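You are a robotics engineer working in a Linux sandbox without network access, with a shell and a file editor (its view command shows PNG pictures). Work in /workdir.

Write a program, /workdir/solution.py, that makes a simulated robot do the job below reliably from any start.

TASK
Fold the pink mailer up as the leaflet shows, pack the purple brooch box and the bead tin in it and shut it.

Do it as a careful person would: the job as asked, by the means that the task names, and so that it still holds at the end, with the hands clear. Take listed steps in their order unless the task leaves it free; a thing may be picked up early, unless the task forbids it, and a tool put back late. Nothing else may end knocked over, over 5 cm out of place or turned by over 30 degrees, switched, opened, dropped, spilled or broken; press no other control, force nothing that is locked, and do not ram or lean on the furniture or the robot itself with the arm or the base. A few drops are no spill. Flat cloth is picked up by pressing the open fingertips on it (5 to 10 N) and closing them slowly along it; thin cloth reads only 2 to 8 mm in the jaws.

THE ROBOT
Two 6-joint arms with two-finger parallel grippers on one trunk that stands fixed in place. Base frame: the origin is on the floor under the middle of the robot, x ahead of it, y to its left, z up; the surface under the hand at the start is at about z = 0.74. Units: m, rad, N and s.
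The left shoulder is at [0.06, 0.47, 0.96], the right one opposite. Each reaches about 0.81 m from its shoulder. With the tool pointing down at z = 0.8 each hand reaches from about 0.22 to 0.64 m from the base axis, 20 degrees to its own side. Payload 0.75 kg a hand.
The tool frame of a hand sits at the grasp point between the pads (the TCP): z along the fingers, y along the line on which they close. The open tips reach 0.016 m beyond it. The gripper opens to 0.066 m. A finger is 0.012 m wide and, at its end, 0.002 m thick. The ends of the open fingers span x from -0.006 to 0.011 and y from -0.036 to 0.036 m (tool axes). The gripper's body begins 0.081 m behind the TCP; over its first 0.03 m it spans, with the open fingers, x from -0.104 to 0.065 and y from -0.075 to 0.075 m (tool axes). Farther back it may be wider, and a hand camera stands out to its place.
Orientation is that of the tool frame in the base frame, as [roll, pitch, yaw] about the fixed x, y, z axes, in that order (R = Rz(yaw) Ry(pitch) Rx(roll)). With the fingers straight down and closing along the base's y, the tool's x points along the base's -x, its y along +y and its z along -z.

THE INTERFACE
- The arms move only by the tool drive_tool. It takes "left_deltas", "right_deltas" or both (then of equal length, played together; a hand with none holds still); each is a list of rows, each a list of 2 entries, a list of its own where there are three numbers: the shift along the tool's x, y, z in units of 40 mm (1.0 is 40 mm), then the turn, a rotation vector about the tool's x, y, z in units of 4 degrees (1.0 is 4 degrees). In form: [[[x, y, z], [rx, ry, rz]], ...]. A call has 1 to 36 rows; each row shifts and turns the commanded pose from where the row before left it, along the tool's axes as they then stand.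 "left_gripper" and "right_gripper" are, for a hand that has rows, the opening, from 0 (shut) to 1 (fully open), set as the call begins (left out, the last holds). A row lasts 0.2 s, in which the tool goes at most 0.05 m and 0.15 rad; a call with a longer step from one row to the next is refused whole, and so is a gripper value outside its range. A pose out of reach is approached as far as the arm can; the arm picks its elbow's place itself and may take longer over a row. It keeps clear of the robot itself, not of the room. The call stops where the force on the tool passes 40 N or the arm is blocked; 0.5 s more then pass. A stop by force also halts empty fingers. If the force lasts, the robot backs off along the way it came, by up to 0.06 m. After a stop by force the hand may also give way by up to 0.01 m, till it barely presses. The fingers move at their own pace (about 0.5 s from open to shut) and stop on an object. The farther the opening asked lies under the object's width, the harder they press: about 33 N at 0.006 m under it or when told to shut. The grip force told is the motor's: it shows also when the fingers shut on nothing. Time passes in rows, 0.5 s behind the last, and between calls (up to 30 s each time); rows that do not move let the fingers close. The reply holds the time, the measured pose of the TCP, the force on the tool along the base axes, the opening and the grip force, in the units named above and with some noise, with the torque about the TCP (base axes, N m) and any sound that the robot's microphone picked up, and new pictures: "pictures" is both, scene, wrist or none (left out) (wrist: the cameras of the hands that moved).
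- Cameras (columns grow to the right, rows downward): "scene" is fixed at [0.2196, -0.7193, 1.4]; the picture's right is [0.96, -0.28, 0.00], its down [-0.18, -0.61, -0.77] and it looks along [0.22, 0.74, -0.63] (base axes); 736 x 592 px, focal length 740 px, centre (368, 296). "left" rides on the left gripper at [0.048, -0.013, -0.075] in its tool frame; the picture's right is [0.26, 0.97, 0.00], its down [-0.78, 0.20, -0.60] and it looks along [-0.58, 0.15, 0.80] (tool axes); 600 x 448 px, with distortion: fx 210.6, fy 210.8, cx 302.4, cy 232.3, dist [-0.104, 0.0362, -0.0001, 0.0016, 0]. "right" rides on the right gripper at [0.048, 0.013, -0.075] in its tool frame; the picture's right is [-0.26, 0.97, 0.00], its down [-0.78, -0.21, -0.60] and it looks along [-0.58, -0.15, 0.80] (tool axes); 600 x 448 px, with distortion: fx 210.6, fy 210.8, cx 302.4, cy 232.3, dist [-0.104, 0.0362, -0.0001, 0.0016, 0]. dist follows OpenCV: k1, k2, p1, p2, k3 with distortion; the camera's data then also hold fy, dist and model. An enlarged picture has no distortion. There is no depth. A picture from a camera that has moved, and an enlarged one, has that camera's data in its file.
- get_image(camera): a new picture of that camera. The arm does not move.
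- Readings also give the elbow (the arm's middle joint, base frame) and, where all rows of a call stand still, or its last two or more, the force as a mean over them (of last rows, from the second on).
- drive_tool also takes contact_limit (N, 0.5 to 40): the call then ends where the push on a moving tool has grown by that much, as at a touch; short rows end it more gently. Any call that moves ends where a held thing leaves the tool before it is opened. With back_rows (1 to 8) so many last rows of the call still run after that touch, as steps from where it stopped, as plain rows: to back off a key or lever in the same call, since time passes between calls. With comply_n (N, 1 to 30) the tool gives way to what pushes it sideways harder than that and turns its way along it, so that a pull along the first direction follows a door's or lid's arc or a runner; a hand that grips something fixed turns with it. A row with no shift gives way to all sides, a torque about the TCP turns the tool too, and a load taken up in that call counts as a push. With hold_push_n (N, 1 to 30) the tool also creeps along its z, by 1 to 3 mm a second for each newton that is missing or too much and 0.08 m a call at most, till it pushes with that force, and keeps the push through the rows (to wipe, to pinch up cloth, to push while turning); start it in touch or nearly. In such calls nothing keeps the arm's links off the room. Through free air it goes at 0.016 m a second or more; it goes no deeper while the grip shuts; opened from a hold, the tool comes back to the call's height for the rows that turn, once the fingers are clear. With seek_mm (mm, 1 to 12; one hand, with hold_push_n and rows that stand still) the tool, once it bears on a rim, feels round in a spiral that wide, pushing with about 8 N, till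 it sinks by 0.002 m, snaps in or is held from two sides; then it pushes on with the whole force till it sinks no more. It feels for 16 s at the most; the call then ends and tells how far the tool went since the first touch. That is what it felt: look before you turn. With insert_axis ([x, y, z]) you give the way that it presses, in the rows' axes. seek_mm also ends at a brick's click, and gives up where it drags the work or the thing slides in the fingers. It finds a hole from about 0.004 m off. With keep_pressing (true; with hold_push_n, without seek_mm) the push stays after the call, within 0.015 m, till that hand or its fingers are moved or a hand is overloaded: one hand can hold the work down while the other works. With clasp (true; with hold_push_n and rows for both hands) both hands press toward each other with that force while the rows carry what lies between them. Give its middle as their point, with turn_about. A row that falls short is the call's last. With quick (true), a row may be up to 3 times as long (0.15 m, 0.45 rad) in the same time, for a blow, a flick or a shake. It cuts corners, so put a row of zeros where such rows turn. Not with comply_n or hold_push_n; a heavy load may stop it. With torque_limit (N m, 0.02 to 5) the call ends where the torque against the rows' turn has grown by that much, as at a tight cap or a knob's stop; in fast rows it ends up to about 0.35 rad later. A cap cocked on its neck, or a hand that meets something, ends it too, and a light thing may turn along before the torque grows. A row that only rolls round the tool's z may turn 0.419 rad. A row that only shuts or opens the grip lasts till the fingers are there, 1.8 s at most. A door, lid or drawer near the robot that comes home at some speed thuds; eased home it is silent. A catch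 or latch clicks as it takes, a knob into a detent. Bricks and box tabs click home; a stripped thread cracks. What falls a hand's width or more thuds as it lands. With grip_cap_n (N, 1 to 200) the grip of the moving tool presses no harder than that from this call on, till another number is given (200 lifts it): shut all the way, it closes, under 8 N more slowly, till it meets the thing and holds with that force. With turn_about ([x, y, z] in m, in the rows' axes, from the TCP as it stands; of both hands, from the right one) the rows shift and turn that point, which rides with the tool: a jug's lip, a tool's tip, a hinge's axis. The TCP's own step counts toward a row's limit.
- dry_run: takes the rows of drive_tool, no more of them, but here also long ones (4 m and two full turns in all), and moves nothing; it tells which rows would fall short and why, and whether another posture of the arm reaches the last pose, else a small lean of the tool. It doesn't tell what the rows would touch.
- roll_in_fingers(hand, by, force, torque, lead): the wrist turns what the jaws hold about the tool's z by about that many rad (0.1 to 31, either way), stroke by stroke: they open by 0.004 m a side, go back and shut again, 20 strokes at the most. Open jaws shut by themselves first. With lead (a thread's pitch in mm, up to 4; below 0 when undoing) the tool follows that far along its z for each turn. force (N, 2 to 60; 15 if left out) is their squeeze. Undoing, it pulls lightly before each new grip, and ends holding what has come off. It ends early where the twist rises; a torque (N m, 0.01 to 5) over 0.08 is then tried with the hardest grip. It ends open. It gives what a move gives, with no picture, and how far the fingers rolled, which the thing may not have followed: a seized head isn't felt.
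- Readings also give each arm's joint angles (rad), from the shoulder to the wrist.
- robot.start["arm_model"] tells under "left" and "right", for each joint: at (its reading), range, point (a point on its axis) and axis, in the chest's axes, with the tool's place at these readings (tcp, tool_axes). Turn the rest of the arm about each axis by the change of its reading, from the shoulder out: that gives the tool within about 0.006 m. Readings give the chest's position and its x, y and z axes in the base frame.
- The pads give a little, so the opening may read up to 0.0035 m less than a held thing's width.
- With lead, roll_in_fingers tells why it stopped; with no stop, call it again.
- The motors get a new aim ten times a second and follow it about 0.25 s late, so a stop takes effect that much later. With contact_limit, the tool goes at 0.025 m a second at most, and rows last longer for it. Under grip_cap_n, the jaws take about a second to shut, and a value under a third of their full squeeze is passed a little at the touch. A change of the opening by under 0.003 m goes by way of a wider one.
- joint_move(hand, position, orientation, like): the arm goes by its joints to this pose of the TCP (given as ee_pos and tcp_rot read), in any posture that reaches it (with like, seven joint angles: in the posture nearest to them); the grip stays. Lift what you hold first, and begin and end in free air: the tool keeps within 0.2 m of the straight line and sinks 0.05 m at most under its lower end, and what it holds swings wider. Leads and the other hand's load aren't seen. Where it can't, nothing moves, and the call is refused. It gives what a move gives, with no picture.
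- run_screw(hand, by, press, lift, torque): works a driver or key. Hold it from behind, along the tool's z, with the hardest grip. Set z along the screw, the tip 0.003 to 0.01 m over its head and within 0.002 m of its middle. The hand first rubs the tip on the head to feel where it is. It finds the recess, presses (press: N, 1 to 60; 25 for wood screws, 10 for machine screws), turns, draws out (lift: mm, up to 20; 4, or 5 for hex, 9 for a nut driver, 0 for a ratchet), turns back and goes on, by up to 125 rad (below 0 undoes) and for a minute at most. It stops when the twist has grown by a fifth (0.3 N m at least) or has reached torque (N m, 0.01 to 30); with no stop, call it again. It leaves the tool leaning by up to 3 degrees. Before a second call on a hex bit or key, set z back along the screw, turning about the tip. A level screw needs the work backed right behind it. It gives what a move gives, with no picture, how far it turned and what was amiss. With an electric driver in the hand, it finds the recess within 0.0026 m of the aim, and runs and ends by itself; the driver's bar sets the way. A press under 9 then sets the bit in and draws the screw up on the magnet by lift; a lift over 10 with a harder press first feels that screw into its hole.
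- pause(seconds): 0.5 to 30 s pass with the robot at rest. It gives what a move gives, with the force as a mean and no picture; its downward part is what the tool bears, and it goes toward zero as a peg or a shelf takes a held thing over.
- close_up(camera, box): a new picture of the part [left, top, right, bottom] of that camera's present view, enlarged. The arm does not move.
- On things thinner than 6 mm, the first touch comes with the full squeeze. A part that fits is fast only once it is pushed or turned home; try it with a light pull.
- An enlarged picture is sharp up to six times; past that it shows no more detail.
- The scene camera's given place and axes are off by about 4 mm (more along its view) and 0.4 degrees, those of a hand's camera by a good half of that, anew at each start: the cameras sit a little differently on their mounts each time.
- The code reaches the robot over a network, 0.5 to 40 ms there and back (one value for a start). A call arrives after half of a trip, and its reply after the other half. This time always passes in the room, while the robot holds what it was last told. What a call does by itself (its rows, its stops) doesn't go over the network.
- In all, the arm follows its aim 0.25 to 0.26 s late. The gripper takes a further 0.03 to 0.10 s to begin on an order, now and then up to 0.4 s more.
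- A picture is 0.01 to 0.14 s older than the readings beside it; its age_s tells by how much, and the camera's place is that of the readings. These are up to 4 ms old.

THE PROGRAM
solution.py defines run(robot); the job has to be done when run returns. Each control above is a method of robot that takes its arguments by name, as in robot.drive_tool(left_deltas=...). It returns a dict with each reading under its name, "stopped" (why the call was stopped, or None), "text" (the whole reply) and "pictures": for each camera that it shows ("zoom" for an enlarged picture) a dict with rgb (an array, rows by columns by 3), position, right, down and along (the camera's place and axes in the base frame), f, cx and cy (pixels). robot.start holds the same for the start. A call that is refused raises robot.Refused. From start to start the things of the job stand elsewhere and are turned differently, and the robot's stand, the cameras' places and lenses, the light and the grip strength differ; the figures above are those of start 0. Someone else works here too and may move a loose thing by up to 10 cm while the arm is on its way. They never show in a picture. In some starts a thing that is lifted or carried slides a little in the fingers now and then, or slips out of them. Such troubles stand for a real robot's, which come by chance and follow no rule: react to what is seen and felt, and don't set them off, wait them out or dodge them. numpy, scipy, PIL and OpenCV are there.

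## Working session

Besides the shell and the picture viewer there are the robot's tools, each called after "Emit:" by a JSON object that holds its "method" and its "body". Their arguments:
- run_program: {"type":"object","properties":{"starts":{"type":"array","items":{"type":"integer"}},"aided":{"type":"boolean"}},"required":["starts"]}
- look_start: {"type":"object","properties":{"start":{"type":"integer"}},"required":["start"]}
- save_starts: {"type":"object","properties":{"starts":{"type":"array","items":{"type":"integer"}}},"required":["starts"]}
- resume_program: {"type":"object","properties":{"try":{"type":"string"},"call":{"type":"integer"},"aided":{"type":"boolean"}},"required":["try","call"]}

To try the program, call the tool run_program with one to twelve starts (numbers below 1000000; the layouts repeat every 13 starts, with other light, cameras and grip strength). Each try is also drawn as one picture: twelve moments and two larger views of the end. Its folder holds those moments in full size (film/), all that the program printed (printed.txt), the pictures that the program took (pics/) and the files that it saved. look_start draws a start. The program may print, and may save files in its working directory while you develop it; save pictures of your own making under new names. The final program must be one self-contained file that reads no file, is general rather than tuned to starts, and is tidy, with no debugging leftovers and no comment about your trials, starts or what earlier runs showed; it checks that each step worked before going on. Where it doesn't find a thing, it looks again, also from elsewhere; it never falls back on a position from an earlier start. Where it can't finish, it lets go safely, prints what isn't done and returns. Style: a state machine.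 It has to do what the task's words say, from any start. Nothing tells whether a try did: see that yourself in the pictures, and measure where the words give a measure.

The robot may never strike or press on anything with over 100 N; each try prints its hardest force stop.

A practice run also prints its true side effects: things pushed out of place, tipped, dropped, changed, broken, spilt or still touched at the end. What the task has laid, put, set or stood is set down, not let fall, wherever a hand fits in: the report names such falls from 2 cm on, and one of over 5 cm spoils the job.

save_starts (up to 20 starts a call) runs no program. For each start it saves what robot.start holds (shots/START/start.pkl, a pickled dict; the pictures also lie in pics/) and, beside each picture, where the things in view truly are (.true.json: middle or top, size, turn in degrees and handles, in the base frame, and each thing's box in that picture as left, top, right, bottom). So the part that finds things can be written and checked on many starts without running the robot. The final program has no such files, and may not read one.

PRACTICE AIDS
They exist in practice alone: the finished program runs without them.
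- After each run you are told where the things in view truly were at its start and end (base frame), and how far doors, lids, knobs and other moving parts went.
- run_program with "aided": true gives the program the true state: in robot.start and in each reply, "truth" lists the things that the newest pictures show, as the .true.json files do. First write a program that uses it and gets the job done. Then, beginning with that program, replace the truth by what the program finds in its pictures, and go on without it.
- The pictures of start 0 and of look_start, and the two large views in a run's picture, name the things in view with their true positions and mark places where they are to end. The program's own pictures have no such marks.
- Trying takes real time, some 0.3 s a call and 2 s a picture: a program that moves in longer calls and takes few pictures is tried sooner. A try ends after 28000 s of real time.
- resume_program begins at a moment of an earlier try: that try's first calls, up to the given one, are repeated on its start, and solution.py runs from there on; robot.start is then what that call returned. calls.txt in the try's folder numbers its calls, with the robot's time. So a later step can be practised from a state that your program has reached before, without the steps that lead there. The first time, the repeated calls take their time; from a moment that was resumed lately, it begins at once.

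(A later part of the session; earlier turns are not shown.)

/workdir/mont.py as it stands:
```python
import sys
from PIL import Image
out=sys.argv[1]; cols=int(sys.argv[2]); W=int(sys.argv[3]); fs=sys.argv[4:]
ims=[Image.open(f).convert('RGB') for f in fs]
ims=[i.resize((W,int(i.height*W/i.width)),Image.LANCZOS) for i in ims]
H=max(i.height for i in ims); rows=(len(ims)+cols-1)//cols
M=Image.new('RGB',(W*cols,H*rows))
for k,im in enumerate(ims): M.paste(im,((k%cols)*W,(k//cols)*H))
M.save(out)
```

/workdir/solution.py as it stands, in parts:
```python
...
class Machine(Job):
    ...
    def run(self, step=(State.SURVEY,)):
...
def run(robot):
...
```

```bash
cd /workdir; cmp solution.py final_v1.py && echo same; python - <<'E'
import glob,os,subprocess
pre=[];end=[]
num=lambda f:int(os.path.basename(f).split('_')[0])
for s in [113,1204,2317,3429,4541,5653,6765,7877,8989,10101,11213,12325]:
    z=sorted(glob.glob(f'runs/083_start{s}/pics/*_zoom.png'),key=num)
    r=sorted(glob.glob(f'runs/083_start{s}/pics/*_right.png'),key=num)
    pre.append([f for f in r if num(f)<num(z[-2])][-1]);end.append(r[-1])
subprocess.run(['python','mont.py','v/pre2.jpg','4','420']+pre)
subprocess.run(['python','mont.py','v/end2.jpg','4','420']+end)
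E
grep -n -E "open\(|imwrite|\.save\(|pickle|truth|/workdir|TODO|debug|start [0-9]" solution.py; grep -n "^import\|^from" solution.py; grep -n "print(" solution.py; grep -n -i "stop" runs/083_start1204/calls.txt | head
```

```text
same
7:from collections import Counter
8:from contextlib import contextmanager
9:from enum import Enum
10:from itertools import cycle
12:import cv2
13:import numpy as np
14:from scipy.ndimage import gaussian_filter1d
15:from scipy.spatial import cKDTree
16:from scipy.spatial.transform import Rotation
39:        print(f"Trying to {aim}: {trouble}.")
381:                print(f"The {hand.name} arm keeps its aim: {refusal}")
1568:        print(f"Going to {state.value}.")
1585:                print(f"Trying to {state.value}: {trouble}.")
1597:        print("The mailer is folded, packed and shut.")
1601:        print(f"Giving up: {trouble}.")
1602:        print("Still to do: " + "; ".join(state.value for state in states[states.index(machine.due):-1]) + ".")
```

View /workdir/v/pre2.jpg

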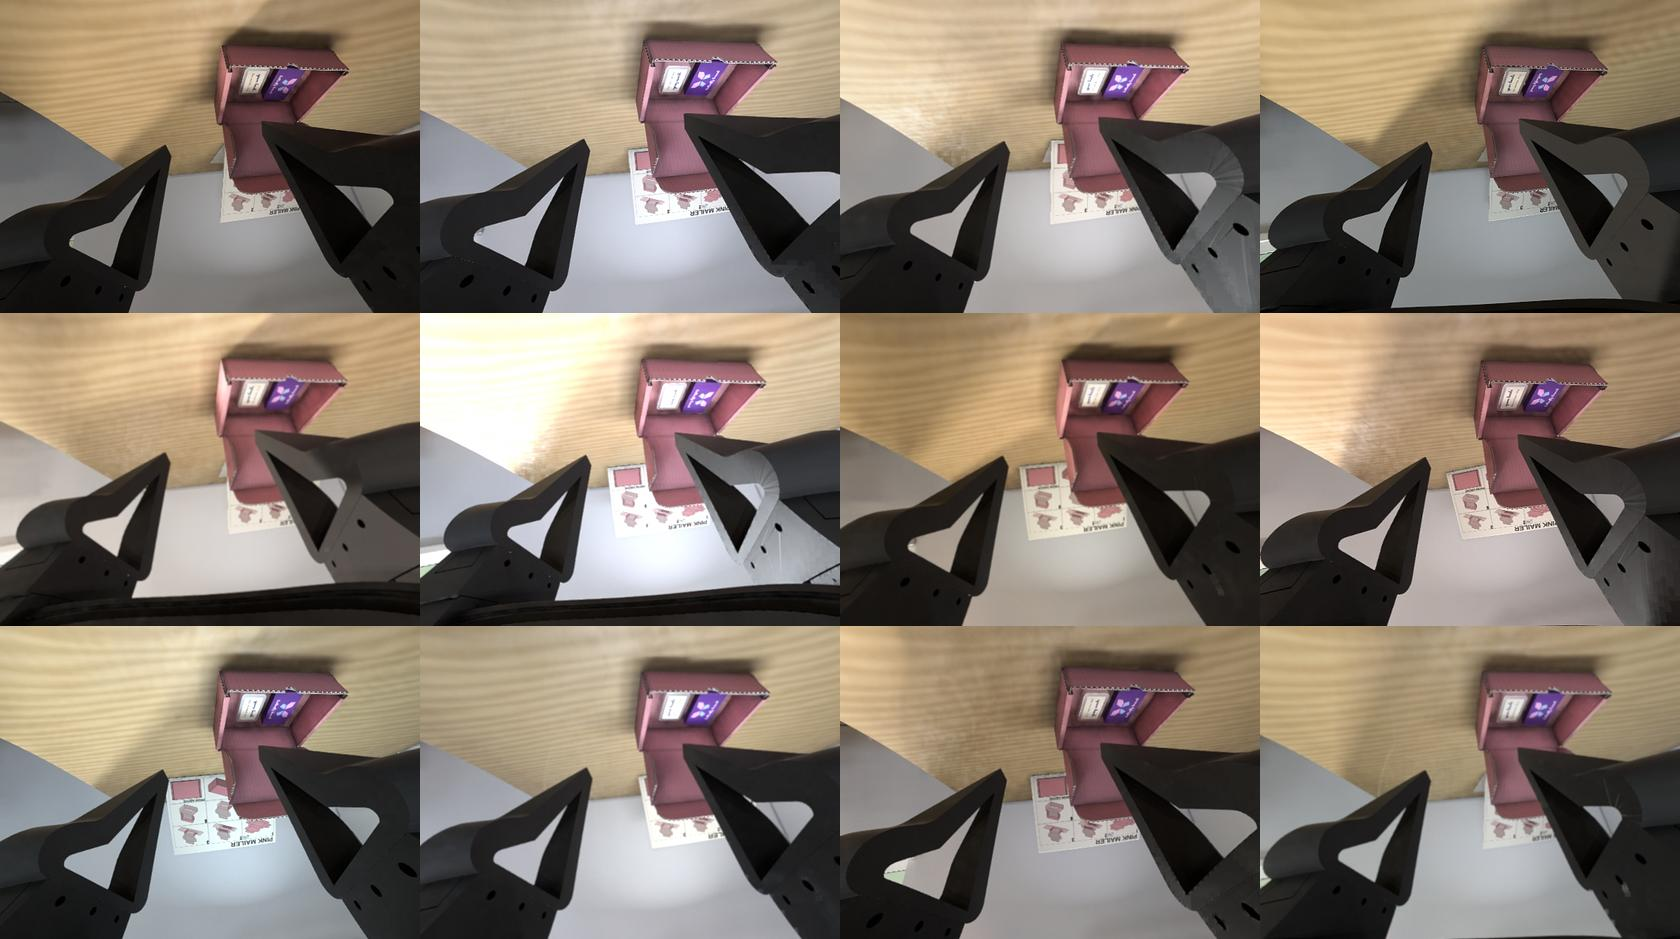

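View /workdir/v/end2.jpg

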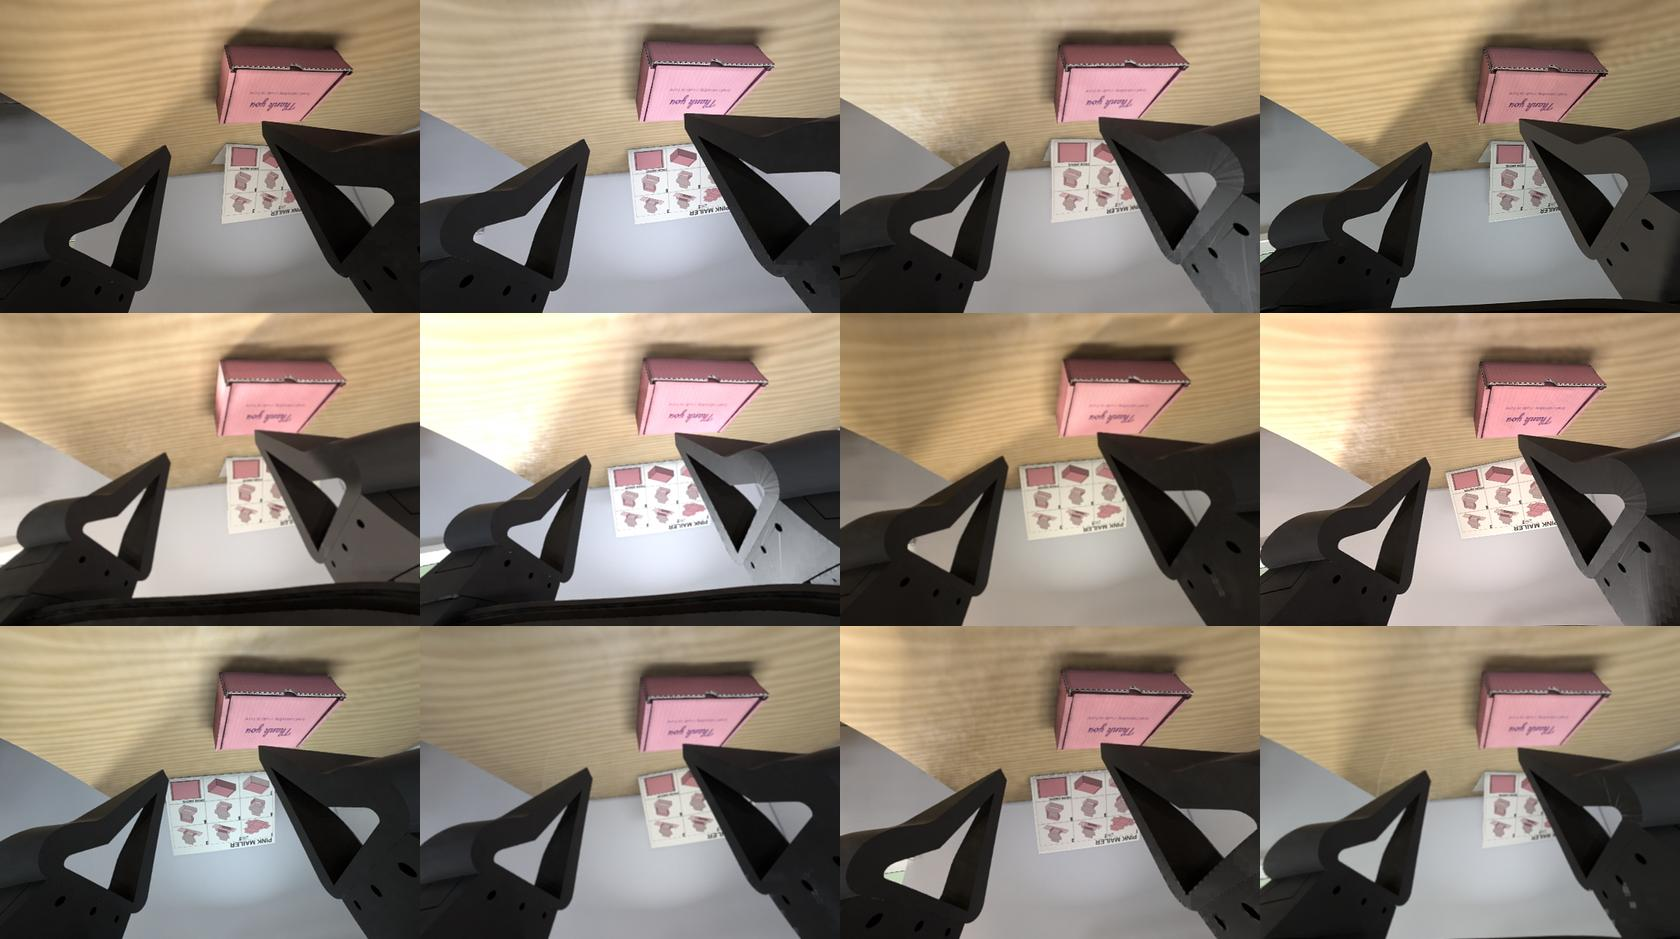

